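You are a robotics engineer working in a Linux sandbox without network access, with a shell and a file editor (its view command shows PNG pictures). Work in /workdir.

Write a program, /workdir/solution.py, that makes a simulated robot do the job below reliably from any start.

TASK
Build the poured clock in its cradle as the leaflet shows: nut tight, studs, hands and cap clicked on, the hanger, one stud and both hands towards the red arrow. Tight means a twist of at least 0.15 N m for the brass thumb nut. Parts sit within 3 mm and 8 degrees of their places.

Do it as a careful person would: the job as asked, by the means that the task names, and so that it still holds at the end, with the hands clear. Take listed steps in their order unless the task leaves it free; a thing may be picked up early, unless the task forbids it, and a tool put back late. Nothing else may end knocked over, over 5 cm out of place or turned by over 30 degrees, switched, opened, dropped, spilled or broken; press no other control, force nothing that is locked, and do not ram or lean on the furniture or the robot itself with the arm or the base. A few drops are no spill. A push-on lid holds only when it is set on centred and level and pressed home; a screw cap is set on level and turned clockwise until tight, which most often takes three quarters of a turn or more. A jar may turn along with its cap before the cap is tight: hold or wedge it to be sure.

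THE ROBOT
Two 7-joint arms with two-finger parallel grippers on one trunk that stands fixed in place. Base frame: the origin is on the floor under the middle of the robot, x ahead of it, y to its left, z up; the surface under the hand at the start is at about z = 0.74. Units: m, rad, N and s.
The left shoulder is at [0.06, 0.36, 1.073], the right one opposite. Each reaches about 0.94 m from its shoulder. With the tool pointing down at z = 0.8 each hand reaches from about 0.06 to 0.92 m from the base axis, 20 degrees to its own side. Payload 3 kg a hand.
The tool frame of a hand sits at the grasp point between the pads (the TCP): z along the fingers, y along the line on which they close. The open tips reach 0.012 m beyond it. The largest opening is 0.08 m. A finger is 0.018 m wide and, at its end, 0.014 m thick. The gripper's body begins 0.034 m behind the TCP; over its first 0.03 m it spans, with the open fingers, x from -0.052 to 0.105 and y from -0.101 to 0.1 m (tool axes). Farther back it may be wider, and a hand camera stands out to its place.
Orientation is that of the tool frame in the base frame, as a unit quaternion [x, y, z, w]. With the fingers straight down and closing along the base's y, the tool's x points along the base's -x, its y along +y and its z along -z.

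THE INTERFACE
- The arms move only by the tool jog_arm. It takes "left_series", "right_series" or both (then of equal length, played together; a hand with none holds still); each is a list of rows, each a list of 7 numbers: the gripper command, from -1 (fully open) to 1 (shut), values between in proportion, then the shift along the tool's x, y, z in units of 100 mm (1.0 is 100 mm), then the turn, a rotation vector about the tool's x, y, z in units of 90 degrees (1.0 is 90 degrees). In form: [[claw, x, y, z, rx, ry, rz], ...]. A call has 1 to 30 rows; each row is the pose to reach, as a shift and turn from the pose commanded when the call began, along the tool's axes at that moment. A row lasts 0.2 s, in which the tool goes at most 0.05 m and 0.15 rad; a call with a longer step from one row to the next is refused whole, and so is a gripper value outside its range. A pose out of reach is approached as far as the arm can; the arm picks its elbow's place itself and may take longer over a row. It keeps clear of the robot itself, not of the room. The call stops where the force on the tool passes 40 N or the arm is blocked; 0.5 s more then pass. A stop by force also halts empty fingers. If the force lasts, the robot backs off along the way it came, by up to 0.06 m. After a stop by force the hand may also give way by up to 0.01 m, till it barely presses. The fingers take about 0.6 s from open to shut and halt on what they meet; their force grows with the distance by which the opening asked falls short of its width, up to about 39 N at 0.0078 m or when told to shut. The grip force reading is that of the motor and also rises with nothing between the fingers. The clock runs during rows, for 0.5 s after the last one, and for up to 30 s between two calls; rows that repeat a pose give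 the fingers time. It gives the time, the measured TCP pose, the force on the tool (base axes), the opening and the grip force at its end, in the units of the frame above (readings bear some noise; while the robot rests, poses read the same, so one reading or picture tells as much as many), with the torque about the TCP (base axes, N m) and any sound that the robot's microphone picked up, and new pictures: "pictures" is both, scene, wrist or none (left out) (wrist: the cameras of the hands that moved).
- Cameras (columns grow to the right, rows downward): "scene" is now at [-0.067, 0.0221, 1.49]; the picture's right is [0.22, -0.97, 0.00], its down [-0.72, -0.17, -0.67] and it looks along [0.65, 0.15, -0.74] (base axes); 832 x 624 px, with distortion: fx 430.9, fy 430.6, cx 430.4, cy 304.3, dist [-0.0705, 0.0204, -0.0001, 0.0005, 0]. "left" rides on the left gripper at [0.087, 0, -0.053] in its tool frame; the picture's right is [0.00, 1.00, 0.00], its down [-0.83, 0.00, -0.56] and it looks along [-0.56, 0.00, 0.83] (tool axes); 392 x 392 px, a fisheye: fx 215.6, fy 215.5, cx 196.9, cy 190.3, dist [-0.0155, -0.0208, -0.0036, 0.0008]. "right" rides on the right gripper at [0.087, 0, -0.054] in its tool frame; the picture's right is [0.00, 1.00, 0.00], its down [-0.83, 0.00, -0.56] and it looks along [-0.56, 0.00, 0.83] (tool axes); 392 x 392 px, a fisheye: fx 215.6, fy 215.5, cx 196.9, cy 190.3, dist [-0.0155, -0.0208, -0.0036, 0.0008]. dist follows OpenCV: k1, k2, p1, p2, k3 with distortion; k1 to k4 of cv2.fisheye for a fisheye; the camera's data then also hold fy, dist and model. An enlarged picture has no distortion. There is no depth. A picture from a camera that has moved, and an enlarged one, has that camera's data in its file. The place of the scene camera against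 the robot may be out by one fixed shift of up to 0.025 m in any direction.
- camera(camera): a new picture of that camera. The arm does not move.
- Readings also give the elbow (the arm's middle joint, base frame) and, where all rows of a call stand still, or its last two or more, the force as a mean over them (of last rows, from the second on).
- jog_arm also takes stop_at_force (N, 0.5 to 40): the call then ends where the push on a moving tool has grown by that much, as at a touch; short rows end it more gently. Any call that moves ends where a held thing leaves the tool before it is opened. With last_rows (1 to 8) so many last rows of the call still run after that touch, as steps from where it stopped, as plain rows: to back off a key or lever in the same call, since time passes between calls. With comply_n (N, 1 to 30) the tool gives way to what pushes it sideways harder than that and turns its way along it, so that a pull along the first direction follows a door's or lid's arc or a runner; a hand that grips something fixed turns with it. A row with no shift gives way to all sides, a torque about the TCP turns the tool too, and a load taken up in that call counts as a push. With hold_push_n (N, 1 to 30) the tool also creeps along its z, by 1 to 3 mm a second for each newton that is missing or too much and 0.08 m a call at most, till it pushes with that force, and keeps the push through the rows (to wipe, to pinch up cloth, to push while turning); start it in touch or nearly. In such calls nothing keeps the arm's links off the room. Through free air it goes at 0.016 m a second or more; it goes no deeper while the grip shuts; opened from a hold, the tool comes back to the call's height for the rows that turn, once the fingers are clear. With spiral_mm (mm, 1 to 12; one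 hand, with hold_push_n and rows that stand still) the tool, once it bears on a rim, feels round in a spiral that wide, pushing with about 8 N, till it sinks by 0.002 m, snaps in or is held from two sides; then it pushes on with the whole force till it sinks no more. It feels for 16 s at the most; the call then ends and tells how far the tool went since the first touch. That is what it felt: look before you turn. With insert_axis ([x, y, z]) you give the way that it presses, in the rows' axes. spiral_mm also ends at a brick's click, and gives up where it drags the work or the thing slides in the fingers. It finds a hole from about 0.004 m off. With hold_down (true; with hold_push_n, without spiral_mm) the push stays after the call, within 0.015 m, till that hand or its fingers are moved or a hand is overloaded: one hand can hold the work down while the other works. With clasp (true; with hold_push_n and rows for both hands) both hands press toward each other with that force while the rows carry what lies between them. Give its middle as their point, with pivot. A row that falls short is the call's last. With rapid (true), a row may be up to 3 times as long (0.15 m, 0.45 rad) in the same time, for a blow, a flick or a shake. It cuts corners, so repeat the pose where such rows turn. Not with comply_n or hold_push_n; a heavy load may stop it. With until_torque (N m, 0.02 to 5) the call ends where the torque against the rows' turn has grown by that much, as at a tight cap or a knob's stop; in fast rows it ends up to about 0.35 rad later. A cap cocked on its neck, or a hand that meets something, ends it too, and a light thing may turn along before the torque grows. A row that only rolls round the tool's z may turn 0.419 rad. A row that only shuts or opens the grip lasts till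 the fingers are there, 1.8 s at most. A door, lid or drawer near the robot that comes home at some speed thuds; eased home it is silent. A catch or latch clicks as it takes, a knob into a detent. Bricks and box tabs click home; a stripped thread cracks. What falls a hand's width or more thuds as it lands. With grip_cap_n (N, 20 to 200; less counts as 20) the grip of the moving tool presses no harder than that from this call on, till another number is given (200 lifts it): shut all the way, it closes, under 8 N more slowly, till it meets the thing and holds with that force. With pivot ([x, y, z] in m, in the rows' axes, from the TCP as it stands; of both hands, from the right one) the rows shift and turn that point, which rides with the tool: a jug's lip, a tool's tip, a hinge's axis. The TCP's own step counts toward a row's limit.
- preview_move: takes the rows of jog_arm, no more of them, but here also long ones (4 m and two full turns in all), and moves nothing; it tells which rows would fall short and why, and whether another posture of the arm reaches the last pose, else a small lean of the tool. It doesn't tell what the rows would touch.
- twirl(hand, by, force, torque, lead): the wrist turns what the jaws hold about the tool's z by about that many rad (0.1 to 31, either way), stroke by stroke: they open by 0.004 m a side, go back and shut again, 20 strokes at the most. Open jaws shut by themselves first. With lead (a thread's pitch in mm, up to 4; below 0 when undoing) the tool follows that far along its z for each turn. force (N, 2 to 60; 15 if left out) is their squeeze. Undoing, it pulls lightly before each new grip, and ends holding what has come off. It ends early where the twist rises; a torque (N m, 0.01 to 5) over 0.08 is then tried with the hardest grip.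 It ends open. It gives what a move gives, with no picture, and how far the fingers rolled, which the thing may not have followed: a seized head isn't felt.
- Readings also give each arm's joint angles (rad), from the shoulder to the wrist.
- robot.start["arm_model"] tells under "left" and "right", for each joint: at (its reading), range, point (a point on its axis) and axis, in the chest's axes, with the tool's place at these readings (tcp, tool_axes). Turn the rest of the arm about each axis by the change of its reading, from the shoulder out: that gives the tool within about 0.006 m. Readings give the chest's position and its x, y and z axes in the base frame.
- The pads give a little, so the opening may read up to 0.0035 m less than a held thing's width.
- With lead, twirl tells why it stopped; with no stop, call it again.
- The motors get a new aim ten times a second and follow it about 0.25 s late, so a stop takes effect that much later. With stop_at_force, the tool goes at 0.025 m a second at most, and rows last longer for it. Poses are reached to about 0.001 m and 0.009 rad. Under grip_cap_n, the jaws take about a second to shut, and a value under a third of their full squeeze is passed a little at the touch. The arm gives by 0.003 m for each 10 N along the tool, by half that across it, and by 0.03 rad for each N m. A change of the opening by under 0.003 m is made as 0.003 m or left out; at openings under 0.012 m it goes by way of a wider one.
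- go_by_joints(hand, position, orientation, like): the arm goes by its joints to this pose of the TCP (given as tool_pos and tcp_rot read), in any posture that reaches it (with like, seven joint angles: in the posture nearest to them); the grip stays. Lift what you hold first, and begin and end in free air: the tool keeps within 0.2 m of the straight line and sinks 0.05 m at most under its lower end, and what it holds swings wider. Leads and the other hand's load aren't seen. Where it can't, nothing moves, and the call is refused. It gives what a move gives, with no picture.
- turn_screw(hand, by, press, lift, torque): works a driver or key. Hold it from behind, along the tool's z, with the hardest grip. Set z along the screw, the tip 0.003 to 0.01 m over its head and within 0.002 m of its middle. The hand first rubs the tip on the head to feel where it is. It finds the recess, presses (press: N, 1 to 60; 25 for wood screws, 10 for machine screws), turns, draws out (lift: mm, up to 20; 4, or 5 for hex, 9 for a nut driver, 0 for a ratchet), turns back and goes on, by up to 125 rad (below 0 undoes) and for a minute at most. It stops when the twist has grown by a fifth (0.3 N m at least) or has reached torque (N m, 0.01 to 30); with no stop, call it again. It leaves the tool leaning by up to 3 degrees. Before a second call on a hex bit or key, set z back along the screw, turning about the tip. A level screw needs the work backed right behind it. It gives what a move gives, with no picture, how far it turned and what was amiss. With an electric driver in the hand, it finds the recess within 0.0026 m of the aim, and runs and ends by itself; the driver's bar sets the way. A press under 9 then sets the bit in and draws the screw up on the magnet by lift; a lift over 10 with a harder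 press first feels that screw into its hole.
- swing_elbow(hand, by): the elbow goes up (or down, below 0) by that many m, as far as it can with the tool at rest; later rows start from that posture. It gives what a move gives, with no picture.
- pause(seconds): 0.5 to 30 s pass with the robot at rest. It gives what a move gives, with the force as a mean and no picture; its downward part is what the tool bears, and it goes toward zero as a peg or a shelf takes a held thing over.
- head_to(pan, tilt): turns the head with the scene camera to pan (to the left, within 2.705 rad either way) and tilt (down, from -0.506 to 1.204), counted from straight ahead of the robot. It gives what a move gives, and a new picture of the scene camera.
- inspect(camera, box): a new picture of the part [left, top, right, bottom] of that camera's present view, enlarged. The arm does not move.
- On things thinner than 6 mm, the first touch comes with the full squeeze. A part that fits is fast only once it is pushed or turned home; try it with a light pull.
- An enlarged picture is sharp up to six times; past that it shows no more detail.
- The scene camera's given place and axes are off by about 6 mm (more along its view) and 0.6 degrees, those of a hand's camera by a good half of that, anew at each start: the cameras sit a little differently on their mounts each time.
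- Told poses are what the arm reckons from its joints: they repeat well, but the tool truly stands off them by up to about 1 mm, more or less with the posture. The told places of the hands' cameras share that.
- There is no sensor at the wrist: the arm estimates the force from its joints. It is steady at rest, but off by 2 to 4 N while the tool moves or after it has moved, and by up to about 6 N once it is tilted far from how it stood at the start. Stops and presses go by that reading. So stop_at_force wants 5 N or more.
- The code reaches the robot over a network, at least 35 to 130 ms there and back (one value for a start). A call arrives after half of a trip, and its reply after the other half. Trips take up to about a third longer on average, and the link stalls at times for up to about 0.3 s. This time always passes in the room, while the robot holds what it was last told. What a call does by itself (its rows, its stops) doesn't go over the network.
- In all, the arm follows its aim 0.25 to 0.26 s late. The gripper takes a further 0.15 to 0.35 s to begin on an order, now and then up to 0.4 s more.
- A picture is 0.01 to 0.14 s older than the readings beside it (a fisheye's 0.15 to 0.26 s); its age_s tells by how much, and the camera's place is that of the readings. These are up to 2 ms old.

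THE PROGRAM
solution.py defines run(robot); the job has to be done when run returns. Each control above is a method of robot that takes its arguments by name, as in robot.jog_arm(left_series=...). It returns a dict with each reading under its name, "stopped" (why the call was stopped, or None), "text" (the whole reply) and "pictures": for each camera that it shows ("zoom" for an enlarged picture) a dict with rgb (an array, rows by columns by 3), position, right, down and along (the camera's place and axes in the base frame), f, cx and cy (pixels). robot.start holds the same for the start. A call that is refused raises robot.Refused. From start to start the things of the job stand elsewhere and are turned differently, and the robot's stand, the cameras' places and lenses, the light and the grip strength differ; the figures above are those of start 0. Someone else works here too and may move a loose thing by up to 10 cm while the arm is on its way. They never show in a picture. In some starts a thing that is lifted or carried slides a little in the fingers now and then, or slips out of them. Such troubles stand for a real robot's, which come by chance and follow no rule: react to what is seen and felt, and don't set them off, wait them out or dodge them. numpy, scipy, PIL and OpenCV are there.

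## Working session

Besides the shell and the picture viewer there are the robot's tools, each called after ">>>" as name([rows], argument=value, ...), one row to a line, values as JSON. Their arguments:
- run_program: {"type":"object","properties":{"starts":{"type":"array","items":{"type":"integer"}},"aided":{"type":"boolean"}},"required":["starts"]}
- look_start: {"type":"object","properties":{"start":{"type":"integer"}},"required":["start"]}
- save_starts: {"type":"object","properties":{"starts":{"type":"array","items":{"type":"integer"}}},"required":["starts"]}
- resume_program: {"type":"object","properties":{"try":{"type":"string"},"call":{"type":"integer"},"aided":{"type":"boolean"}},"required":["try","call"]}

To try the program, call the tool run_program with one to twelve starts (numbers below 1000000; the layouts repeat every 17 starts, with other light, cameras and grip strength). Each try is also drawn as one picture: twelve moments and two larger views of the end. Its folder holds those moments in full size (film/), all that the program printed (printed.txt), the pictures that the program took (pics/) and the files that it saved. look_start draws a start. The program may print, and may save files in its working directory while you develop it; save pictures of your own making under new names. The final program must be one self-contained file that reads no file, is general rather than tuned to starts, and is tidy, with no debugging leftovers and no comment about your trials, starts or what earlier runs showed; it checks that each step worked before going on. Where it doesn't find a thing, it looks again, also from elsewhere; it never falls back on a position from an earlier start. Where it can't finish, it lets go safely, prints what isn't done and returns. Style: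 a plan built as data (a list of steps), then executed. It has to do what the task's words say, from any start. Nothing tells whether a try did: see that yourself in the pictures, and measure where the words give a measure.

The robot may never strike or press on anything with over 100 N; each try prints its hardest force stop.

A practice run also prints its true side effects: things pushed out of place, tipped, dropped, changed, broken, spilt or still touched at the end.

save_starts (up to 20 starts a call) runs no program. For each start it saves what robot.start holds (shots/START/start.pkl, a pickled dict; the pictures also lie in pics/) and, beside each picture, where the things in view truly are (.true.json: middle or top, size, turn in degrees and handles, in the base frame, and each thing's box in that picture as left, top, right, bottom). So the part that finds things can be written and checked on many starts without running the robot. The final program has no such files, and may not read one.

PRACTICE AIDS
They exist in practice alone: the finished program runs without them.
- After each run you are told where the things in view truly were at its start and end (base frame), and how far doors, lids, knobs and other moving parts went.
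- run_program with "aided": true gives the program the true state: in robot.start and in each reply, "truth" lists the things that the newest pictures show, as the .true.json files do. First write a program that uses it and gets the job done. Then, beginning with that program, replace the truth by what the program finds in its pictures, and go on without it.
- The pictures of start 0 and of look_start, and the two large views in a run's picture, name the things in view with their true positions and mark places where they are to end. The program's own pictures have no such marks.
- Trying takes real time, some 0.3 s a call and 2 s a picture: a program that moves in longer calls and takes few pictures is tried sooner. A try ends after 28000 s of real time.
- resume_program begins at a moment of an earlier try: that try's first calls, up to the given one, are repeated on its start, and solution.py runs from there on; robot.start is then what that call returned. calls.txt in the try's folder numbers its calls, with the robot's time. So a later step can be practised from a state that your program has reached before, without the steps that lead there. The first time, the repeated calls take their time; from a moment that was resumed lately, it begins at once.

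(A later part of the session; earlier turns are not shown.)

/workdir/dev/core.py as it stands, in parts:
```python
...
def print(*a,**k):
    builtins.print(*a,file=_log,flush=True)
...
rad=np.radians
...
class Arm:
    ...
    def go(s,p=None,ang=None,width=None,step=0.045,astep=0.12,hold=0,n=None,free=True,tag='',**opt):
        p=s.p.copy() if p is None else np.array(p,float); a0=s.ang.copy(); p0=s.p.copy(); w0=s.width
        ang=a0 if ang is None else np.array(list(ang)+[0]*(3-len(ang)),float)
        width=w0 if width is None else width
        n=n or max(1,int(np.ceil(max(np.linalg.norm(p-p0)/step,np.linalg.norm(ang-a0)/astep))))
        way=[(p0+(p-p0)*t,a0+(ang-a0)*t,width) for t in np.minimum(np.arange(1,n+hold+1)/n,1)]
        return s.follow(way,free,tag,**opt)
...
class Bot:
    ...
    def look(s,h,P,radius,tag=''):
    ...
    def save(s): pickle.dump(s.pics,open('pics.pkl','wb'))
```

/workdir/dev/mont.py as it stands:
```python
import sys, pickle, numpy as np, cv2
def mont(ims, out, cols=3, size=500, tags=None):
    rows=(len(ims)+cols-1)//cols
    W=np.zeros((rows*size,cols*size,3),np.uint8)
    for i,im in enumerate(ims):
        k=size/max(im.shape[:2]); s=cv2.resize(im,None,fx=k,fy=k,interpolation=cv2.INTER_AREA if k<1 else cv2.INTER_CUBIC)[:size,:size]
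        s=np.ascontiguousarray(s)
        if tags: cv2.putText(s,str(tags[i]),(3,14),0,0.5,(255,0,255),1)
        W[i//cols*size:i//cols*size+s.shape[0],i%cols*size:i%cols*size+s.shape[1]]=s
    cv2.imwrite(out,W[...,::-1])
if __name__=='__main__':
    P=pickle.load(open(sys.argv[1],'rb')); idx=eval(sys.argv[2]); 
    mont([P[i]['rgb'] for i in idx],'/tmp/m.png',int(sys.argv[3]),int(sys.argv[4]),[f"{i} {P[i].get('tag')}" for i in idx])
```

```bash
cd /workdir/dev; tail -4 ../runs/013_start4/calls.txt
cat > e9.py <<'EOF'
def vec(a): return np.array([np.cos(a),np.sin(a),0])
def run(robot):
    b=Bot(robot); L,R=b.left,b.right; s=robot.start
    nest=np.array([0.7085,0.0405,0]); hf=rad(-90)
    def show(h,c,tag,r,name):
        p=b.look(h,np.array(c),r,tag); T=[t for t in p['truth'] if name in t['name']]; print(tag,[(t['centre'],t['tilt'],t['yaw']) for t in T]); return T[0] if T else None
    def say(r): print('  ',[l for l in r['text'].split('\n') if not l.startswith(('left_','chest','head','left joints','right joints','right_joint','right_elbow'))], r['stopped'], [k for k in r if not k.startswith(('left','right'))])
    try:
        R.width=0.035
        R.go(R.p+[0,0,0.06]); R.go(None,[0]); show('right',nest+[0,0,0.79],'face',0.1,'poured')
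        st=np.array([0.711,-0.239,0.749])
        R.go(st+[0,0,0.1],[0],0.03); R.go(st+[0,0,0.04]); show('right',st+[0,0,0.007],'stud',0.02,'stud')
        R.go(st+[0,0,0.0175],step=0.01); show('right',st+[0,0,0.007],'stud',0.02,'stud')
        R.go(width=0,tag='grip'); show('right',st+[0,0,0.007],'stud',0.02,'stud'); R.go(st+[0,0,0.12]); show('right',R.p+[0,0,-0.01],'held',0.02,'stud')
        h=nest+0.07*vec(hf)
        R.go(h+[0,0,0.85]); R.go(h+[0,0,0.815],step=0.02); show('right',h+[0,0,0.795],'over',0.02,'stud')
        R.go(h+[0,0,0.80],step=0.001,stop_at_force=5,tag='down'); show('right',h+[0,0,0.795],'on',0.02,'stud')
        r=R.go(hold=4,hold_push_n=25,spiral_mm=3,tag='push'); say(r); show('right',h+[0,0,0.795],'in',0.02,'stud')
        R.go(width=0.03); R.go(R.p+[0,0,0.03]); show('right',h+[0,0,0.795],'done',0.02,'stud')
    finally: b.save()
EOF
cat core.py e9.py > ../solution.py
```

```text
88 258.4 s inspect
89 281.5 s twirl
90 281.6 s inspect
91 281.6 s inspect
```

>>> resume_program(try="runs/013_start4", call=89, aided=true)

```text
start 4: the program ran to its end; ended at 305 s after 22 calls; force stops 0; side effects: none; picture: runs/014_start4/film.png
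truly, at the start (base frame, m): clock cradle middle [0.694, 0.036, 0.763], turned 104.0 degrees; black clock movement middle [0.513, 0.298, 0.773], turned 48.0 degrees; poured clock face middle [0.676, 0.331, 0.782], turned -97.0 degrees; brass thumb nut middle [0.397, -0.166, 0.744], turned -25.0 degrees; brass hour stud middle [0.739, -0.278, 0.756], turned 111.0 degrees; brass hour stud middle [0.671, -0.357, 0.756], turned -138.0 degrees; brass hour stud middle [0.824, -0.305, 0.756], turned 127.0 degrees; brass hour stud middle [0.711, -0.239, 0.756], turned 102.0 degrees; short yellow hand middle [0.64, -0.185, 0.759], turned -90.0 degrees; long white hand middle [0.649, -0.245, 0.759], turned -90.0 degrees; red centre cap middle [0.686, -0.169, 0.753], turned -86.0 degrees; clock face board middle [0.627, 0.337, 0.759], turned -97.0 degrees; clock leaflet middle [0.947, 0.043, 0.873], turned -90.0 degrees; clock hand board middle [0.678, -0.25, 0.749], turned -90.0 degrees
truly, at the end (base frame, m): clock cradle middle [0.694, 0.036, 0.763], turned 104.0 degrees; black clock movement middle [0.7, 0.037, 0.794], turned 104.0 degrees; poured clock face middle [0.709, 0.04, 0.789], turned -91.0 degrees; brass thumb nut middle [0.709, 0.039, 0.796], turned 52.0 degrees; brass hour stud middle [0.739, -0.278, 0.756], turned 111.0 degrees; brass hour stud middle [0.671, -0.357, 0.756], turned -138.0 degrees; brass hour stud middle [0.824, -0.305, 0.756], turned 127.0 degrees; brass hour stud middle [0.708, -0.031, 0.795], turned 102.0 degrees; short yellow hand middle [0.64, -0.185, 0.759], turned -90.0 degrees; long white hand middle [0.649, -0.245, 0.759], turned -90.0 degrees; red centre cap middle [0.686, -0.169, 0.753], turned -86.0 degrees; clock hand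 board middle [0.678, -0.25, 0.749], turned -90.0 degrees; clock leaflet middle [0.947, 0.043, 0.873], turned -90.0 degrees; clock face board middle [0.627, 0.337, 0.759], turned -97.0 degrees
```

```bash
cd /workdir/dev; W=1200 ./lg; python3 mont.py $(ls -d /workdir/runs/* | tail -1)/pics.pkl "range(len(P))" 3 420
```

```text
1 r [0.7088 0.0402 0.8655] e [-0.2 0.3 -0.3] a [61.8 -0. 0. ] F [1.0, -0.5, -1.0] w 0.0349 0.1
2 r [0.7091 0.0399 0.866 ] e [ 0.2 -0.2 0.3] a [-0.1 0.1 0.2] F [1.1, -0.5, -0.5] w 0.0349 0.1
face [([0.708, 0.041, 0.789], 0, -90.0)]
4 r [ 0.7106 -0.2382 0.8487] e [-0.4 0.8 -0.3] a [ 0.1 -0.2 -0.2] F [0.9, 0.1, -1.0] w 0.0301 0.0
5 r [ 0.7105 -0.2383 0.7897] e [-0.5 0.7 0.7] a [ 0.1 -0.1 -0.1] F [0.6, 0.0, 0.0] w 0.0301 0.1
stud [([0.739, -0.278, 0.756], 0, 111.0), ([0.671, -0.357, 0.756], 0, -138.0), ([0.711, -0.239, 0.756], 0, 102.0)]
7 r [ 0.7104 -0.2392 0.7671] e [-0.6 -0.2 0.6] a [ 0.1 -0.2 -0.1] F [0.1, 0.8, 0.4] w 0.0301 0.0
stud [([0.739, -0.278, 0.756], 0, 111.0), ([0.671, -0.357, 0.756], 0, -138.0), ([0.711, -0.239, 0.756], 0, 102.0)]
9 grip r [ 0.7104 -0.2392 0.767 ] e [-0.5 -0.2 0.4] a [ 0.1 -0.2 -0.1] F [0.1, 0.8, 0.4] w 0.0115 46.6
stud [([0.739, -0.278, 0.756], 0, 111.0), ([0.671, -0.357, 0.756], 0, -138.0), ([0.711, -0.239, 0.756], 0, 102.0)]
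11 r [ 0.7108 -0.2394 0.8684] e [-0.2 -0.4 -0.6] a [ 0.1 0.2 -0.1] F [1.3, 0.5, -0.9] w 0.0115 46.4
held [([0.739, -0.278, 0.756], 0, 111.0), ([0.671, -0.357, 0.756], 0, -138.0), ([0.711, -0.239, 0.857], 0, 102.0)]
13 r [ 0.7089 -0.0294 0.8499] e [ 0.4 0.1 -0.1] a [-0.1 0.2 -0.1] F [-0.3, -1.2, -0.6] w 0.0115 47.0
14 r [ 0.7085 -0.0292 0.8156] e [0. 0.3 0.6] a [-0.1 0.3 0.1] F [1.0, 0.2, 0.6] w 0.0115 47.0
over [([0.739, -0.278, 0.756], 0, 111.0), ([0.671, -0.357, 0.756], 0, -138.0), ([0.709, -0.029, 0.805], 1, 102.0)]
16 down r [ 0.7087 -0.0291 0.81 ] e [ 0.2 0.4 10. ] a [-0.1 0.2 0. ] F [0.3, 0.4, 1.3] w 0.0115 46.6 stopped in row 9 (right hand): touch
on [([0.739, -0.278, 0.756], 0, 111.0), ([0.671, -0.357, 0.756], 0, -138.0), ([0.709, -0.029, 0.799], 1, 102.0)]
18 push r [ 0.7073 -0.0311 0.8054] e [-1.4 -2. -4.6] a [-0.1 0.3 0.6] F [-0.5, 1.1, 1.8] w 0.0115 47.1 the right tool went since the first touch: [-0.0017, -0.0023, -0.0044] stopped in row 5 (right hand): it sank and bears again, or is held from two sides; the commanded pose is now the measured one
 ['time: 302.5', 'right_tool_pos: [0.7073, -0.0311, 0.8054]', 'right_tcp_rot: [0.001, 1.0, 0.005, 0.003]', 'right_ft_force: [-0.5, 1.1, 1.8]', 'right_mean force: [-1.77, -0.11, 9.29]', 'right_moment: [-0.1, 0.15, -0.11]', 'right_grip_width: 0.0115', 'right_grip_force: 47.1', 'the right tool went since the first touch: [-0.0017, -0.0023, -0.0044]', 'stopped in row 5 (right hand): it sank and bears again, or is held from two sides; the commanded pose is now the measured one'] stopped in row 5 (right hand): it sank and bears again, or is held from two sides; the commanded pose is now the measured one ['stopped', 'text', 'time', 'the right tool went since the first touch', 'chest position', 'chest axes', 'head pan, tilt',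 'stopped in row 5 (right hand)', 'truth', 'pictures']
in [([0.739, -0.278, 0.756], 0, 111.0), ([0.671, -0.357, 0.756], 0, -138.0), ([0.708, -0.031, 0.795], 1, 102.0)]
20 r [ 0.7073 -0.0311 0.8053] e [ 0. 0. -0.1] a [-0.1 0.3 0.6] F [1.1, 0.5, -0.5] w 0.0295 0.0
21 r [ 0.7075 -0.0317 0.8344] e [ 0.2 -0.6 -0.9] a [-0.1 0.3 0.6] F [0.2, 0.8, -0.6] w 0.0295 0.0
done [([0.739, -0.278, 0.756], 0, 111.0), ([0.671, -0.357, 0.756], 0, -138.0), ([0.708, -0.031, 0.795], 0, 102.0)]
```

View /tmp/m.png

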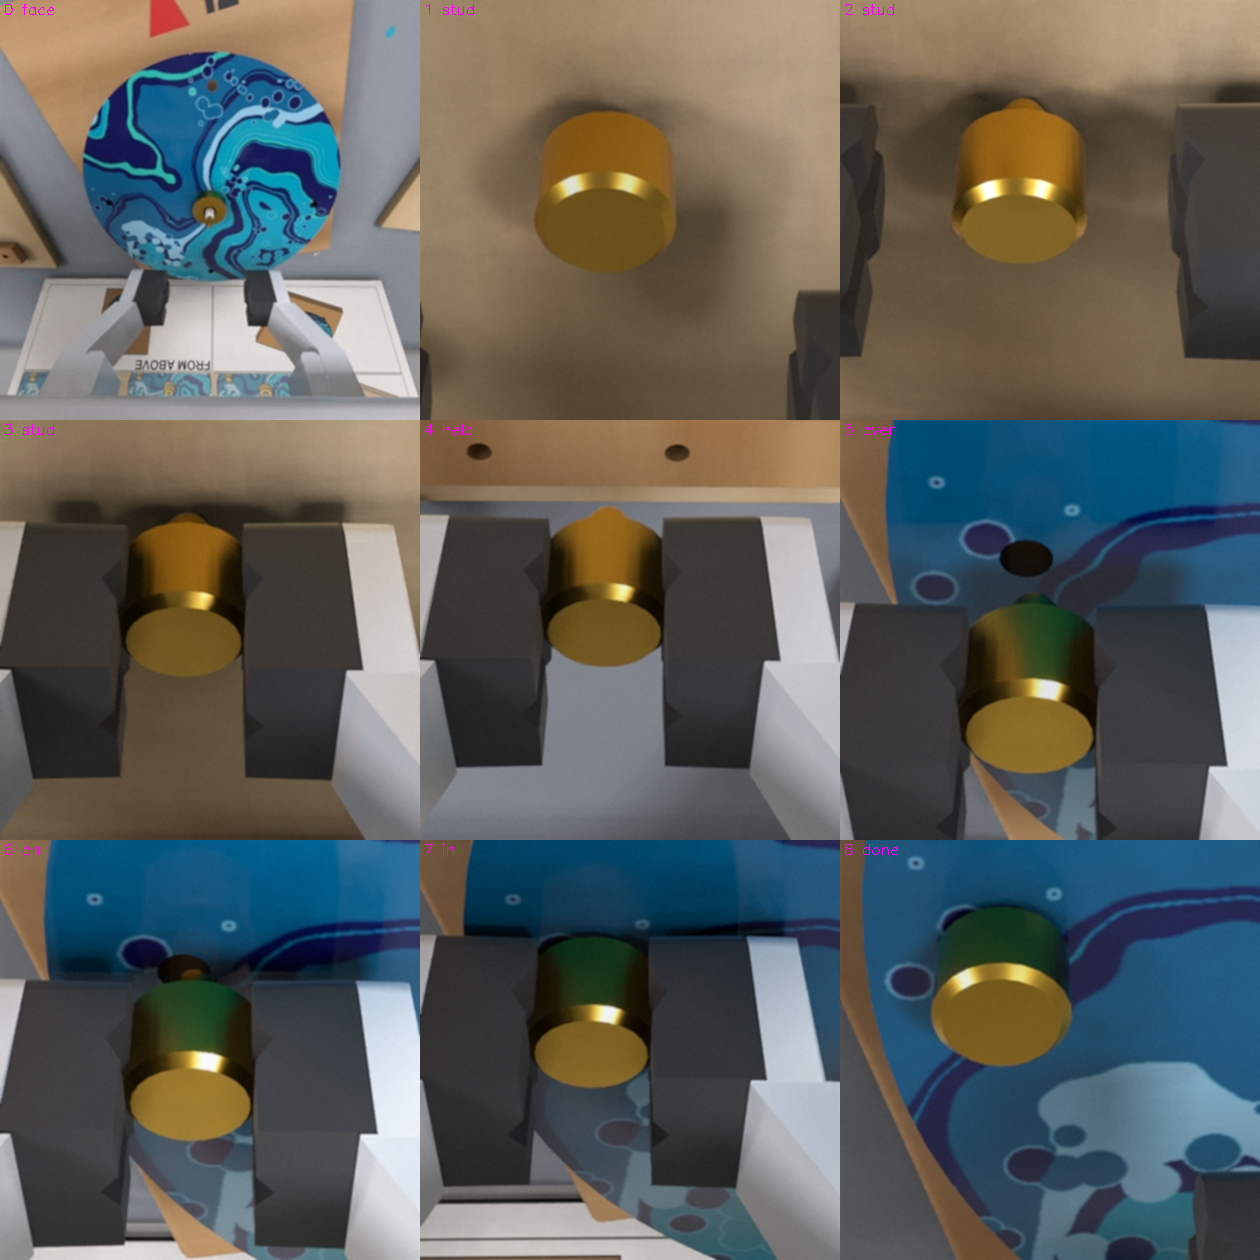

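```bash
cd /workdir/dev; cat ../runs/014_start4/calls.txt | tail -12; cat > e10.py <<'EOF'
def vec(a): return np.array([np.cos(a),np.sin(a),0])
def run(robot):
    b=Bot(robot); L,R=b.left,b.right; s=robot.start
    nest=np.array([0.7085,0.0405,0]); hf=rad(-90)
    def show(h,c,tag,r,name):
        p=b.look(h,np.array(c),r,tag); T=[t for t in p['truth'] if name in t['name']]; print(tag,[(t['centre'],t['tilt'],t['yaw']) for t in T]); return T[0] if T else None
    def say(r): print('  ', [k for k in r if not k.startswith(('left','right'))], r.get('right_mean force'))
    try:
        R.width=0.0
        for f in (5,10,15,20,25,30):
            r=R.go(hold=9,hold_push_n=f,tag='push'); say(r)
        R.go(R.p+[0,0,0.002],n=2,hold=2,free=False,tag='pull')
        show('right',R.p+[0,0,-0.01],'done',0.02,'stud')
    finally: b.save()
EOF
cat core.py e10.py > ../solution.py
```

```text
100 293.0 s jog_arm
101 293.1 s inspect
102 294.6 s jog_arm
103 295.6 s jog_arm
104 295.6 s inspect
105 298.0 s jog_arm
106 298.1 s inspect
107 302.5 s jog_arm
108 302.5 s inspect
109 304.1 s jog_arm
110 304.9 s jog_arm
111 304.9 s inspect
```

>>> resume_program(try="runs/014_start4", call=107, aided=true)

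```text
start 4: the program ran to its end; ended at 319 s after 8 calls; force stops 0; side effects: ck dial is still touched; ck stud3 is still touched; picture: runs/015_start4/film.png
truly, at the start (base frame, m): clock cradle middle [0.694, 0.036, 0.763], turned 104.0 degrees; black clock movement middle [0.513, 0.298, 0.773], turned 48.0 degrees; poured clock face middle [0.676, 0.331, 0.782], turned -97.0 degrees; brass thumb nut middle [0.397, -0.166, 0.744], turned -25.0 degrees; brass hour stud middle [0.739, -0.278, 0.756], turned 111.0 degrees; brass hour stud middle [0.671, -0.357, 0.756], turned -138.0 degrees; brass hour stud middle [0.824, -0.305, 0.756], turned 127.0 degrees; brass hour stud middle [0.711, -0.239, 0.756], turned 102.0 degrees; short yellow hand middle [0.64, -0.185, 0.759], turned -90.0 degrees; long white hand middle [0.649, -0.245, 0.759], turned -90.0 degrees; red centre cap middle [0.686, -0.169, 0.753], turned -86.0 degrees; clock face board middle [0.627, 0.337, 0.759], turned -97.0 degrees; clock leaflet middle [0.947, 0.043, 0.873], turned -90.0 degrees; clock hand board middle [0.678, -0.25, 0.749], turned -90.0 degrees
truly, at the end (base frame, m): clock cradle middle [0.694, 0.036, 0.763], turned 104.0 degrees; black clock movement middle [0.701, 0.037, 0.795], turned 104.0 degrees; poured clock face middle [0.709, 0.04, 0.791], turned -91.0 degrees; brass thumb nut middle [0.71, 0.039, 0.798], turned 52.0 degrees; brass hour stud middle [0.739, -0.278, 0.756], turned 111.0 degrees; brass hour stud middle [0.671, -0.357, 0.756], turned -138.0 degrees; brass hour stud middle [0.824, -0.305, 0.756], turned 127.0 degrees; brass hour stud middle [0.709, -0.03, 0.794], turned 104.0 degrees; short yellow hand middle [0.64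, -0.185, 0.759], turned -90.0 degrees; long white hand middle [0.649, -0.245, 0.759], turned -90.0 degrees; red centre cap middle [0.686, -0.169, 0.753], turned -86.0 degrees; clock hand board middle [0.678, -0.25, 0.749], turned -90.0 degrees; clock leaflet middle [0.947, 0.043, 0.873], turned -90.0 degrees; clock face board middle [0.627, 0.337, 0.759], turned -97.0 degrees
```

```bash
cd /workdir/dev; W=1200 ./lg
```

```text
1 push r [ 0.7075 -0.0311 0.8055] e [0.2 0.1 0. ] a [-0.1 0.5 0.6] F [-0.7, 0.0, 4.7] w 0.0115 47.2
 ['stopped', 'text', 'time', 'chest position', 'chest axes', 'head pan, tilt', 'truth', 'pictures'] [-0.85, 0.13, 4.67]
2 push r [ 0.7079 -0.031 0.805 ] e [ 0.4 0.1 -0.5] a [-0.1 0.5 0.7] F [-3.3, -1.1, 9.8] w 0.0115 47.0
 ['stopped', 'text', 'time', 'chest position', 'chest axes', 'head pan, tilt', 'truth', 'pictures'] [-3.2, -1.22, 9.42]
3 push r [ 0.7082 -0.031 0.8046] e [ 0.3 0. -0.4] a [-0.1 0.6 0.8] F [-4.5, -2.7, 16.0] w 0.0115 46.7
 ['stopped', 'text', 'time', 'chest position', 'chest axes', 'head pan, tilt', 'truth', 'pictures'] [-4.99, -2.54, 14.31]
4 push r [ 0.7083 -0.031 0.8046] e [0.1 0. 0. ] a [-0.1 0.6 0.9] F [-6.5, -3.7, 19.5] w 0.0115 46.9
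 ['stopped', 'text', 'time', 'chest position', 'chest axes', 'head pan, tilt', 'truth', 'pictures'] [-6.24, -3.61, 19.52]
5 push r [ 0.7084 -0.0309 0.8045] e [ 0.1 0.1 -0.1] a [-0.1 0.7 1. ] F [-8.9, -5.0, 24.9] w 0.0115 47.2
 ['stopped', 'text', 'time', 'chest position', 'chest axes', 'head pan, tilt', 'truth', 'pictures'] [-8.79, -5.0, 24.6]
6 push r [ 0.7085 -0.0306 0.8046] e [0.1 0.3 0.1] a [-0.1 0.7 1.1] F [-11.4, -6.3, 28.9] w 0.0115 46.8
 ['stopped', 'text', 'time', 'chest position', 'chest axes', 'head pan, tilt', 'truth', 'pictures'] [-11.24, -6.25, 29.24]
7 pull r [ 0.7085 -0.0305 0.8046] e [ 0. 0.1 -2. ] a [-0.1 0.7 1. ] F [-9.4, -5.2, 25.1] w 0.0115 47.0
done [([0.739, -0.278, 0.756], 0, 111.0), ([0.671, -0.357, 0.756], 0, -138.0), ([0.709, -0.03, 0.794], 3, 104.0)]
```

```bash
cd /workdir/dev; cat > e10.py <<'EOF'
def vec(a): return np.array([np.cos(a),np.sin(a),0])
def run(robot):
    b=Bot(robot); L,R=b.left,b.right; s=robot.start
    nest=np.array([0.7085,0.0405,0]); hf=rad(-90)
    def show(h,c,tag,r,name):
        p=b.look(h,np.array(c),r,tag); T=[t for t in p['truth'] if name in t['name'] and t['centre'][2]>0.78]; print(tag,[(t['centre'],t['tilt'],t['yaw']) for t in T]); return T[0] if T else None
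    def say(r): print('  ', [k for k in r if not k.startswith(('left','right'))], r.get('right_mean force'))
    try:
        R.width=0.03
        R.go(R.p+[0,0,0.003],n=2,hold=1); R.go(width=0)
        for f in (4,6,8,10,12,15,20,25,30):
            r=R.go(hold=9,hold_push_n=f,tag='push'); say(r); show('right',R.p+[0,0.02,-0.01],'done',0.06,'')
        R.go(R.p+[0,0,0.002],n=2,hold=2,free=False,tag='pull')
        R.go(R.p+[0,0,0.002],n=2,hold=2,free=False,tag='pull')
        R.go(R.p+[0,0,0.002],n=2,hold=2,free=False,tag='pull')
        R.go(R.p+[0,0,0.002],n=2,hold=2,free=False,tag='pull')
        show('right',R.p+[0,0.02,-0.01],'done',0.06,'')
    finally: b.save()
EOF
cat core.py e10.py > ../solution.py
```

```text
(no output)
```

>>> resume_program(try="runs/014_start4", call=109, aided=true)

```text
start 4: the program ran to its end; ended at 335 s after 25 calls; force stops 0; side effects: ck dial is still touched; ck stud3 is still touched; picture: runs/016_start4/film.png
truly, at the start (base frame, m): clock cradle middle [0.694, 0.036, 0.763], turned 104.0 degrees; black clock movement middle [0.513, 0.298, 0.773], turned 48.0 degrees; poured clock face middle [0.676, 0.331, 0.782], turned -97.0 degrees; brass thumb nut middle [0.397, -0.166, 0.744], turned -25.0 degrees; brass hour stud middle [0.739, -0.278, 0.756], turned 111.0 degrees; brass hour stud middle [0.671, -0.357, 0.756], turned -138.0 degrees; brass hour stud middle [0.824, -0.305, 0.756], turned 127.0 degrees; brass hour stud middle [0.711, -0.239, 0.756], turned 102.0 degrees; short yellow hand middle [0.64, -0.185, 0.759], turned -90.0 degrees; long white hand middle [0.649, -0.245, 0.759], turned -90.0 degrees; red centre cap middle [0.686, -0.169, 0.753], turned -86.0 degrees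; clock face board middle [0.627, 0.337, 0.759], turned -97.0 degrees; clock leaflet middle [0.947, 0.043, 0.873], turned -90.0 degrees; clock hand board middle [0.678, -0.25, 0.749], turned -90.0 degrees
truly, at the end (base frame, m): clock cradle middle [0.694, 0.036, 0.763], turned 104.0 degrees; black clock movement middle [0.701, 0.037, 0.797], turned 105.0 degrees; poured clock face middle [0.709, 0.04, 0.792], turned -90.0 degrees; brass thumb nut middle [0.71, 0.039, 0.8], turned 53.0 degrees; brass hour stud middle [0.739, -0.278, 0.756], turned 111.0 degrees; brass hour stud middle [0.671, -0.357, 0.756], turned -138.0 degrees; brass hour stud middle [0.824, -0.305, 0.756], turned 127.0 degrees; brass hour stud middle [0.71, -0.031, 0.794], turned 104.0 degrees; short yellow hand middle [0.64, -0.185, 0.759], turned -90.0 degrees; long white hand middle [0.649, -0.245, 0.759], turned -90.0 degrees; red centre cap middle [0.686, -0.169, 0.753], turned -86.0 degrees; clock hand board middle [0.678, -0.25, 0.749], turned -90.0 degrees; clock leaflet middle [0.947, 0.043, 0.873], turned -90.0 degrees; clock face board middle [0.627, 0.337, 0.759], turned -97.0 degrees
```

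```bash
cd /workdir/dev; W=1200 ./lg
```

```text
1 r [ 0.7074 -0.0312 0.8069] e [ 0.1 0. -1.5] a [-0.1 0.5 0.6] F [0.8, 0.8, -1.5] w 0.0295 0.1
2 r [ 0.7074 -0.0311 0.8069] e [ 0. 0.1 -0.8] a [-0.1 0.5 0.6] F [0.8, 0.8, -1.2] w 0.0115 47.5
3 push r [ 0.7078 -0.0307 0.8068] e [ 0.4 0.5 -0.6] a [-0.1 0.5 0.6] F [-1.2, -0.1, 4.0] w 0.0115 47.6
 ['stopped', 'text', 'time', 'chest position', 'chest axes', 'head pan, tilt', 'truth', 'pictures'] [-1.2, -0.31, 3.66]
done [([0.701, 0.037, 0.794], 0, 104.0), ([0.709, 0.04, 0.789], 0, -91.0), ([0.709, 0.039, 0.797], 0, 52.0), ([0.708, -0.031, 0.795], 0, 102.0), ([0.947, 0.043, 0.873], 0, -90.0)]
5 push r [ 0.708 -0.0306 0.8067] e [ 0.2 0.1 -0.1] a [-0.1 0.6 0.7] F [-0.4, 1.3, 6.7] w 0.0115 46.9
 ['stopped', 'text', 'time', 'chest position', 'chest axes', 'head pan, tilt', 'truth', 'pictures'] [-1.35, 0.38, 5.91]
done [([0.701, 0.037, 0.794], 0, 104.0), ([0.709, 0.04, 0.789], 0, -91.0), ([0.71, 0.039, 0.797], 0, 52.0), ([0.709, -0.031, 0.795], 0, 102.0), ([0.947, 0.043, 0.873], 0, -90.0)]
7 push r [ 0.7081 -0.0306 0.8066] e [ 0.1 0. -0.1] a [-0.1 0.6 0.7] F [-0.8, 0.7, 8.4] w 0.0115 47.2
 ['stopped', 'text', 'time', 'chest position', 'chest axes', 'head pan, tilt', 'truth', 'pictures'] [-0.81, 0.83, 7.98]
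done [([0.701, 0.037, 0.794], 1, 104.0), ([0.709, 0.04, 0.789], 1, -90.0), ([0.71, 0.039, 0.797], 1, 52.0), ([0.709, -0.031, 0.795], 0, 102.0), ([0.947, 0.043, 0.873], 0, -90.0)]
9 push r [ 0.7082 -0.0305 0.8065] e [ 0.1 0.1 -0.1] a [-0.1 0.6 0.8] F [-2.0, 0.1, 10.3] w 0.0115 46.9
 ['stopped', 'text', 'time', 'chest position', 'chest axes', 'head pan, tilt', 'truth', 'pictures'] [-1.88, -0.34, 9.82]
done [([0.701, 0.037, 0.795], 1, 104.0), ([0.709, 0.04, 0.79], 1, -90.0), ([0.71, 0.039, 0.797], 1, 52.0), ([0.709, -0.03, 0.795], 0, 102.0), ([0.947, 0.043, 0.873], 0, -90.0)]
11 push r [ 0.7083 -0.0305 0.8064] e [ 0.1 0. -0.1] a [-0.1 0.6 0.8] F [-2.6, -0.2, 11.7] w 0.0115 46.8
 ['stopped', 'text', 'time', 'chest position', 'chest axes', 'head pan, tilt', 'truth', 'pictures'] [-2.61, -0.23, 11.57]
done [([0.701, 0.037, 0.795], 1, 104.0), ([0.709, 0.04, 0.79], 1, -90.0), ([0.709, 0.039, 0.798], 1, 52.0), ([0.709, -0.031, 0.794], 0, 102.0), ([0.947, 0.043, 0.873], 0, -90.0)]
13 push r [ 0.7089 -0.0307 0.8057] e [ 0.6 -0.2 -0.7] a [-0.1 0.7 0.8] F [-5.3, -2.8, 15.6] w 0.0115 47.5
 ['stopped', 'text', 'time', 'chest position', 'chest axes', 'head pan, tilt', 'truth', 'pictures'] [-4.82, -2.43, 14.83]
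done [([0.701, 0.037, 0.797], 3, 105.0), ([0.709, 0.04, 0.792], 3, -90.0), ([0.71, 0.039, 0.799], 3, 53.0), ([0.709, -0.031, 0.794], 1, 103.0), ([0.947, 0.043, 0.873], 0, -90.0)]
15 push r [ 0.7094 -0.0309 0.8049] e [ 0.5 -0.2 -0.8] a [-0.1 0.9 0.8] F [-4.8, -3.2, 19.0] w 0.0115 47.1
 ['stopped', 'text', 'time', 'chest position', 'chest axes', 'head pan, tilt', 'truth', 'pictures'] [-5.44, -3.37, 19.04]
done [([0.701, 0.037, 0.797], 4, 105.0), ([0.709, 0.04, 0.793], 4, -90.0), ([0.71, 0.039, 0.8], 4, 53.0), ([0.709, -0.031, 0.794], 3, 104.0), ([0.947, 0.043, 0.873], 0, -90.0)]
17 push r [ 0.7095 -0.0309 0.8048] e [ 0.1 0. -0.1] a [-0.1 0.9 1. ] F [-8.4, -5.0, 26.2] w 0.0115 47.0
 ['stopped', 'text', 'time', 'chest position', 'chest axes', 'head pan, tilt', 'truth', 'pictures'] [-7.67, -4.67, 24.73]
done [([0.701, 0.037, 0.797], 4, 105.0), ([0.709, 0.04, 0.793], 4, -90.0), ([0.71, 0.039, 0.8], 4, 53.0), ([0.71, -0.031, 0.794], 3, 104.0), ([0.947, 0.043, 0.873], 0, -90.0)]
19 push r [ 0.7096 -0.0309 0.8046] e [ 0.1 0. -0.2] a [-0.1 0.8 1.3] F [-10.0, -6.0, 29.7] w 0.0115 46.7
 ['stopped', 'text', 'time', 'chest position', 'chest axes', 'head pan, tilt', 'truth', 'pictures'] [-9.98, -5.85, 29.45]
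done [([0.701, 0.037, 0.797], 4, 105.0), ([0.709, 0.04, 0.792], 4, -90.0), ([0.71, 0.039, 0.8], 4, 53.0), ([0.71, -0.031, 0.794], 4, 104.0), ([0.947, 0.043, 0.873], 0, -90.0)]
21 pull r [ 0.7097 -0.0309 0.8047] e [ 0.1 0. -1.9] a [-0.1 0.8 1.1] F [-8.6, -4.9, 26.2] w 0.0115 47.3
22 pull r [ 0.7097 -0.0308 0.8047] e [ 0.1 0.1 -3.9] a [-0.1 0.8 1. ] F [-6.8, -4.0, 22.7] w 0.0115 46.8
23 pull r [ 0.7097 -0.0308 0.8048] e [ 0.1 0.1 -5.8] a [-0.2 0.8 0.9] F [-5.0, -3.2, 19.1] w 0.0115 46.8
24 pull r [ 0.7097 -0.0308 0.8048] e [ 0.1 0.1 -7.8] a [-0.1 0.8 0.9] F [-3.3, -2.2, 15.4] w 0.0115 46.3
done [([0.701, 0.037, 0.797], 3, 105.0), ([0.709, 0.04, 0.792], 3, -90.0), ([0.71, 0.039, 0.8], 3, 53.0), ([0.71, -0.031, 0.794], 3, 104.0), ([0.947, 0.043, 0.873], 0, -90.0)]
```

```bash
cd /workdir/dev; cat > e10.py <<'EOF'
def vec(a): return np.array([np.cos(a),np.sin(a),0])
def run(robot):
    b=Bot(robot); L,R=b.left,b.right; s=robot.start
    nest=np.array([0.7085,0.0405,0]); hf=rad(-90)
    def show(h,c,tag,r,name):
        p=b.look(h,np.array(c),r,tag); T=[t for t in p['truth'] if name in t['name'] and t['centre'][2]>0.78]; print(tag,[(t['centre'],t['tilt'],t['yaw']) for t in T]); return T[0] if T else None
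    def say(r): print('  ', [k for k in r if not k.startswith(('left','right'))], r.get('right_mean force'))
    try:
        R.width=0.0
        for i in range(5):
            R.go(R.p+[0,0,0.002],n=2,hold=2,free=False,tag='pull')
            show('right',R.p+[0,0.02,-0.01],'done',0.06,'')
    finally: b.save()
EOF
cat core.py e10.py > ../solution.py
```

```text
(no output)
```

>>> resume_program(try="runs/014_start4", call=107, aided=true)

```text
start 4: the program ran to its end; ended at 310 s after 10 calls; force stops 0; side effects: ck stud3 is still touched; picture: runs/017_start4/film.png
truly, at the start (base frame, m): clock cradle middle [0.694, 0.036, 0.763], turned 104.0 degrees; black clock movement middle [0.513, 0.298, 0.773], turned 48.0 degrees; poured clock face middle [0.676, 0.331, 0.782], turned -97.0 degrees; brass thumb nut middle [0.397, -0.166, 0.744], turned -25.0 degrees; brass hour stud middle [0.739, -0.278, 0.756], turned 111.0 degrees; brass hour stud middle [0.671, -0.357, 0.756], turned -138.0 degrees; brass hour stud middle [0.824, -0.305, 0.756], turned 127.0 degrees; brass hour stud middle [0.711, -0.239, 0.756], turned 102.0 degrees; short yellow hand middle [0.64, -0.185, 0.759], turned -90.0 degrees; long white hand middle [0.649, -0.245, 0.759], turned -90.0 degrees; red centre cap middle [0.686, -0.169, 0.753], turned -86.0 degrees; clock face board middle [0.627, 0.337, 0.759], turned -97.0 degrees; clock leaflet middle [0.947, 0.043, 0.873], turned -90.0 degrees; clock hand board middle [0.678, -0.25, 0.749], turned -90.0 degrees
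truly, at the end (base frame, m): clock cradle middle [0.694, 0.036, 0.763], turned 104.0 degrees; black clock movement middle [0.7, 0.037, 0.794], turned 104.0 degrees; poured clock face middle [0.709, 0.04, 0.789], turned -91.0 degrees; brass thumb nut middle [0.709, 0.039, 0.796], turned 52.0 degrees; brass hour stud middle [0.739, -0.278, 0.756], turned 111.0 degrees; brass hour stud middle [0.671, -0.357, 0.756], turned -138.0 degrees; brass hour stud middle [0.824, -0.305, 0.756], turned 127.0 degrees; brass hour stud middle [0.708, -0.031, 0.804], turned 102.0 degrees; short yellow hand middle [0.64, -0.185, 0.759], turned -90.0 degrees; long white hand middle [0.649, -0.245, 0.759], turned -90.0 degrees; red centre cap middle [0.686, -0.169, 0.753], turned -86.0 degrees; clock hand board middle [0.678, -0.25, 0.749], turned -90.0 degrees; clock leaflet middle [0.947, 0.043, 0.873], turned -90.0 degrees; clock face board middle [0.627, 0.337, 0.759], turned -97.0 degrees
```

```bash
cd /workdir/dev; W=1200 ./lg
```

```text
1 pull r [ 0.7073 -0.0312 0.8064] e [ 0. 0. -1.1] a [-0.1 0.5 0.6] F [0.6, 1.0, -0.6] w 0.0115 47.7
done [([0.7, 0.037, 0.794], 0, 104.0), ([0.709, 0.04, 0.789], 0, -91.0), ([0.709, 0.039, 0.796], 0, 52.0), ([0.708, -0.031, 0.796], 1, 102.0), ([0.947, 0.043, 0.873], 0, -90.0)]
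3 pull r [ 0.7073 -0.0312 0.8079] e [ 0. 0. -1.6] a [-0.1 0.5 0.6] F [0.7, 0.4, -1.0] w 0.0115 46.9
done [([0.7, 0.037, 0.794], 0, 104.0), ([0.709, 0.04, 0.789], 0, -91.0), ([0.709, 0.039, 0.796], 0, 52.0), ([0.708, -0.031, 0.797], 1, 102.0), ([0.947, 0.043, 0.873], 0, -90.0)]
5 pull r [ 0.7073 -0.0313 0.8101] e [ 0. -0.1 -1.4] a [-0.1 0.5 0.6] F [1.3, -0.5, -1.2] w 0.0115 47.1
done [([0.7, 0.037, 0.794], 0, 104.0), ([0.709, 0.04, 0.789], 0, -91.0), ([0.709, 0.039, 0.796], 0, 52.0), ([0.708, -0.031, 0.799], 1, 102.0), ([0.947, 0.043, 0.873], 0, -90.0)]
7 pull r [ 0.7072 -0.0312 0.8121] e [-0.1 0. -1.4] a [-0.1 0.5 0.6] F [0.9, -0.5, -1.4] w 0.0115 46.6
done [([0.7, 0.037, 0.794], 0, 104.0), ([0.709, 0.04, 0.789], 0, -91.0), ([0.709, 0.039, 0.796], 0, 52.0), ([0.708, -0.031, 0.802], 1, 102.0), ([0.947, 0.043, 0.873], 0, -90.0)]
9 pull r [ 0.7074 -0.0312 0.8143] e [ 0.1 0. -1.2] a [-0.1 0.5 0.6] F [0.2, -0.2, -1.8] w 0.0115 46.8
done [([0.7, 0.037, 0.794], 0, 104.0), ([0.709, 0.04, 0.789], 0, -91.0), ([0.709, 0.039, 0.796], 0, 52.0), ([0.708, -0.031, 0.804], 1, 102.0), ([0.947, 0.043, 0.873], 0, -90.0)]
```

```bash
cd /workdir/dev; tail -8 ../runs/016_start4/calls.txt; sed -i 's/range(5)/range(8)/' e10.py; cat core.py e10.py > ../solution.py
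```

```text
127 327.1 s inspect
128 329.7 s jog_arm
129 329.7 s inspect
130 331.1 s jog_arm
131 332.5 s jog_arm
132 333.8 s jog_arm
133 335.2 s jog_arm
134 335.2 s inspect
```

>>> resume_program(try="runs/016_start4", call=133, aided=true)

```text
start 4: the program ran to its end; ended at 346 s after 16 calls; force stops 0; side effects: ck stud3 is still touched; picture: runs/018_start4/film.png
truly, at the start (base frame, m): clock cradle middle [0.694, 0.036, 0.763], turned 104.0 degrees; black clock movement middle [0.513, 0.298, 0.773], turned 48.0 degrees; poured clock face middle [0.676, 0.331, 0.782], turned -97.0 degrees; brass thumb nut middle [0.397, -0.166, 0.744], turned -25.0 degrees; brass hour stud middle [0.739, -0.278, 0.756], turned 111.0 degrees; brass hour stud middle [0.671, -0.357, 0.756], turned -138.0 degrees; brass hour stud middle [0.824, -0.305, 0.756], turned 127.0 degrees; brass hour stud middle [0.711, -0.239, 0.756], turned 102.0 degrees; short yellow hand middle [0.64, -0.185, 0.759], turned -90.0 degrees; long white hand middle [0.649, -0.245, 0.759], turned -90.0 degrees; red centre cap middle [0.686, -0.169, 0.753], turned -86.0 degrees; clock face board middle [0.627, 0.337, 0.759], turned -97.0 degrees; clock leaflet middle [0.947, 0.043, 0.873], turned -90.0 degrees; clock hand board middle [0.678, -0.25, 0.749], turned -90.0 degrees
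truly, at the end (base frame, m): clock cradle middle [0.694, 0.036, 0.763], turned 104.0 degrees; black clock movement middle [0.7, 0.037, 0.794], turned 104.0 degrees; poured clock face middle [0.708, 0.04, 0.789], turned -91.0 degrees; brass thumb nut middle [0.709, 0.039, 0.796], turned 52.0 degrees; brass hour stud middle [0.739, -0.278, 0.756], turned 111.0 degrees; brass hour stud middle [0.671, -0.357, 0.756], turned -138.0 degrees; brass hour stud middle [0.824, -0.305, 0.756], turned 127.0 degrees; brass hour stud middle [0.707, -0.031, 0.8], turned 104.0 degrees; short yellow hand middle [0.64, -0.185, 0.759], turned -90.0 degrees; long white hand middle [0.649, -0.245, 0.759], turned -90.0 degrees; red centre cap middle [0.686, -0.169, 0.753], turned -86.0 degrees; clock hand board middle [0.678, -0.25, 0.749], turned -90.0 degrees; clock leaflet middle [0.947, 0.043, 0.873], turned -90.0 degrees; clock face board middle [0.627, 0.337, 0.759], turned -97.0 degrees
```

```bash
cd /workdir/dev; W=1200 ./lg
```

```text
1 pull r [ 0.7096 -0.0309 0.805 ] e [-0.1 -0.1 -1.8] a [-0.1 0.8 0.8] F [-1.8, -1.5, 11.9] w 0.0115 47.2
done [([0.701, 0.037, 0.797], 3, 105.0), ([0.709, 0.04, 0.792], 3, -90.0), ([0.71, 0.039, 0.8], 3, 53.0), ([0.709, -0.031, 0.794], 3, 104.0), ([0.947, 0.043, 0.873], 0, -90.0)]
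3 pull r [ 0.7095 -0.0307 0.8054] e [-0.2 0.1 -3.4] a [-0.1 0.8 0.7] F [0.0, -0.2, 8.8] w 0.0115 47.3
done [([0.701, 0.037, 0.796], 2, 105.0), ([0.709, 0.04, 0.791], 2, -90.0), ([0.709, 0.039, 0.798], 2, 53.0), ([0.709, -0.031, 0.794], 3, 104.0), ([0.947, 0.043, 0.873], 0, -90.0)]
5 pull r [ 0.7093 -0.0304 0.8056] e [-0.4 0.4 -5.2] a [-0.1 0.8 0.7] F [1.0, 0.4, 6.9] w 0.0115 46.9
done [([0.701, 0.037, 0.795], 1, 105.0), ([0.709, 0.04, 0.79], 1, -90.0), ([0.709, 0.039, 0.798], 1, 53.0), ([0.709, -0.03, 0.795], 3, 104.0), ([0.947, 0.043, 0.873], 0, -90.0)]
7 pull r [ 0.7091 -0.0307 0.8059] e [-0.6 0.1 -6.9] a [-0.1 0.6 0.7] F [0.7, 1.4, 3.2] w 0.0115 47.2
done [([0.701, 0.037, 0.794], 0, 105.0), ([0.709, 0.041, 0.789], 0, -90.0), ([0.709, 0.04, 0.797], 0, 53.0), ([0.709, -0.031, 0.795], 4, 104.0), ([0.947, 0.043, 0.873], 0, -90.0)]
9 pull r [ 0.708 -0.0312 0.806 ] e [-1.7 -0.4 -8.8] a [-0.1 0.5 0.6] F [1.8, 3.3, 1.4] w 0.0115 47.2
done [([0.701, 0.037, 0.794], 0, 104.0), ([0.709, 0.04, 0.789], 0, -91.0), ([0.709, 0.039, 0.796], 0, 52.0), ([0.708, -0.031, 0.795], 4, 104.0), ([0.947, 0.043, 0.873], 0, -90.0)]
11 pull r [ 0.7074 -0.0312 0.8065] e [ -2.3 -0.4 -10.3] a [-0.1 0.3 0.6] F [0.4, 1.9, -1.4] w 0.0115 47.2
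done [([0.7, 0.037, 0.794], 0, 104.0), ([0.708, 0.04, 0.789], 0, -91.0), ([0.709, 0.039, 0.796], 0, 52.0), ([0.707, -0.031, 0.796], 4, 104.0), ([0.947, 0.043, 0.873], 0, -90.0)]
13 pull r [ 0.7074 -0.0309 0.8087] e [ -2.3 -0.1 -10.1] a [-0.1 0.3 0.6] F [0.3, 1.1, -2.4] w 0.0115 47.4
done [([0.7, 0.037, 0.794], 0, 104.0), ([0.708, 0.04, 0.789], 0, -91.0), ([0.709, 0.039, 0.796], 0, 52.0), ([0.707, -0.031, 0.798], 4, 104.0), ([0.947, 0.043, 0.873], 0, -90.0)]
15 pull r [ 0.7072 -0.0312 0.811 ] e [-2.5 -0.4 -9.8] a [-0.1 0.3 0.6] F [1.0, 0.2, -1.6] w 0.0115 46.8
done [([0.7, 0.037, 0.794], 0, 104.0), ([0.708, 0.04, 0.789], 0, -91.0), ([0.709, 0.039, 0.796], 0, 52.0), ([0.707, -0.031, 0.8], 4, 104.0), ([0.947, 0.043, 0.873], 0, -90.0)]
```

```bash
cd /workdir/dev; cat > e10.py <<'EOF'
def vec(a): return np.array([np.cos(a),np.sin(a),0])
def run(robot):
    b=Bot(robot); L,R=b.left,b.right; s=robot.start
    nest=np.array([0.7085,0.0405,0]); hf=rad(-90)
    def show(h,c,tag,r,name):
        p=b.look(h,np.array(c),r,tag); T=[t for t in p['truth'] if name in t['name'] and t['centre'][2]>0.78 and t['centre'][2]<0.85]; print(tag,[(t['centre'],t['tilt'],t['yaw']) for t in T]); return T[0] if T else None
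    def say(r): print('  ', [k for k in r if not k.startswith(('left','right'))], r.get('right_mean force'))
    try:
        R.width=0.03
        R.go(width=0); R.go([0.7078,-0.031,0.818],step=0.005); show('right',R.p+[0,0.0,-0.015],'over',0.02,'')
        R.go([0.7078,-0.031,0.815],step=0.005,free=False)
        for i in range(12):
            R.go(R.p-[0,0,0.001],hold=1,free=False,tag='push');  show('right',R.p+[0,0.0,-0.008],'done',0.02,'')
        R.go(R.p+[0,0,0.03],step=0.005);  show('right',R.p+[0,0.0,-0.04],'done',0.02,'')
    finally: b.save()
EOF
cat core.py e10.py > ../solution.py
```

```text
(no output)
```

>>> resume_program(try="runs/014_start4", call=110, aided=true)

```text
start 4: the program ran to its end; ended at 322 s after 30 calls; force stops 0; side effects: none; picture: runs/019_start4/film.png
truly, at the start (base frame, m): clock cradle middle [0.694, 0.036, 0.763], turned 104.0 degrees; black clock movement middle [0.513, 0.298, 0.773], turned 48.0 degrees; poured clock face middle [0.676, 0.331, 0.782], turned -97.0 degrees; brass thumb nut middle [0.397, -0.166, 0.744], turned -25.0 degrees; brass hour stud middle [0.739, -0.278, 0.756], turned 111.0 degrees; brass hour stud middle [0.671, -0.357, 0.756], turned -138.0 degrees; brass hour stud middle [0.824, -0.305, 0.756], turned 127.0 degrees; brass hour stud middle [0.711, -0.239, 0.756], turned 102.0 degrees; short yellow hand middle [0.64, -0.185, 0.759], turned -90.0 degrees; long white hand middle [0.649, -0.245, 0.759], turned -90.0 degrees; red centre cap middle [0.686, -0.169, 0.753], turned -86.0 degrees; clock face board middle [0.627, 0.337, 0.759], turned -97.0 degrees; clock leaflet middle [0.947, 0.043, 0.873], turned -90.0 degrees; clock hand board middle [0.678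, -0.25, 0.749], turned -90.0 degrees
truly, at the end (base frame, m): clock cradle middle [0.694, 0.036, 0.763], turned 104.0 degrees; black clock movement middle [0.701, 0.037, 0.794], turned 104.0 degrees; poured clock face middle [0.709, 0.04, 0.789], turned -91.0 degrees; brass thumb nut middle [0.71, 0.039, 0.796], turned 52.0 degrees; brass hour stud middle [0.739, -0.278, 0.756], turned 111.0 degrees; brass hour stud middle [0.671, -0.357, 0.756], turned -138.0 degrees; brass hour stud middle [0.824, -0.305, 0.756], turned 127.0 degrees; brass hour stud middle [0.708, -0.031, 0.795], turned 98.0 degrees; short yellow hand middle [0.64, -0.185, 0.759], turned -90.0 degrees; long white hand middle [0.649, -0.245, 0.759], turned -90.0 degrees; red centre cap middle [0.686, -0.169, 0.753], turned -86.0 degrees; clock hand board middle [0.678, -0.25, 0.749], turned -90.0 degrees; clock leaflet middle [0.947, 0.043, 0.873], turned -90.0 degrees; clock face board middle [0.627, 0.337, 0.759], turned -97.0 degrees
```

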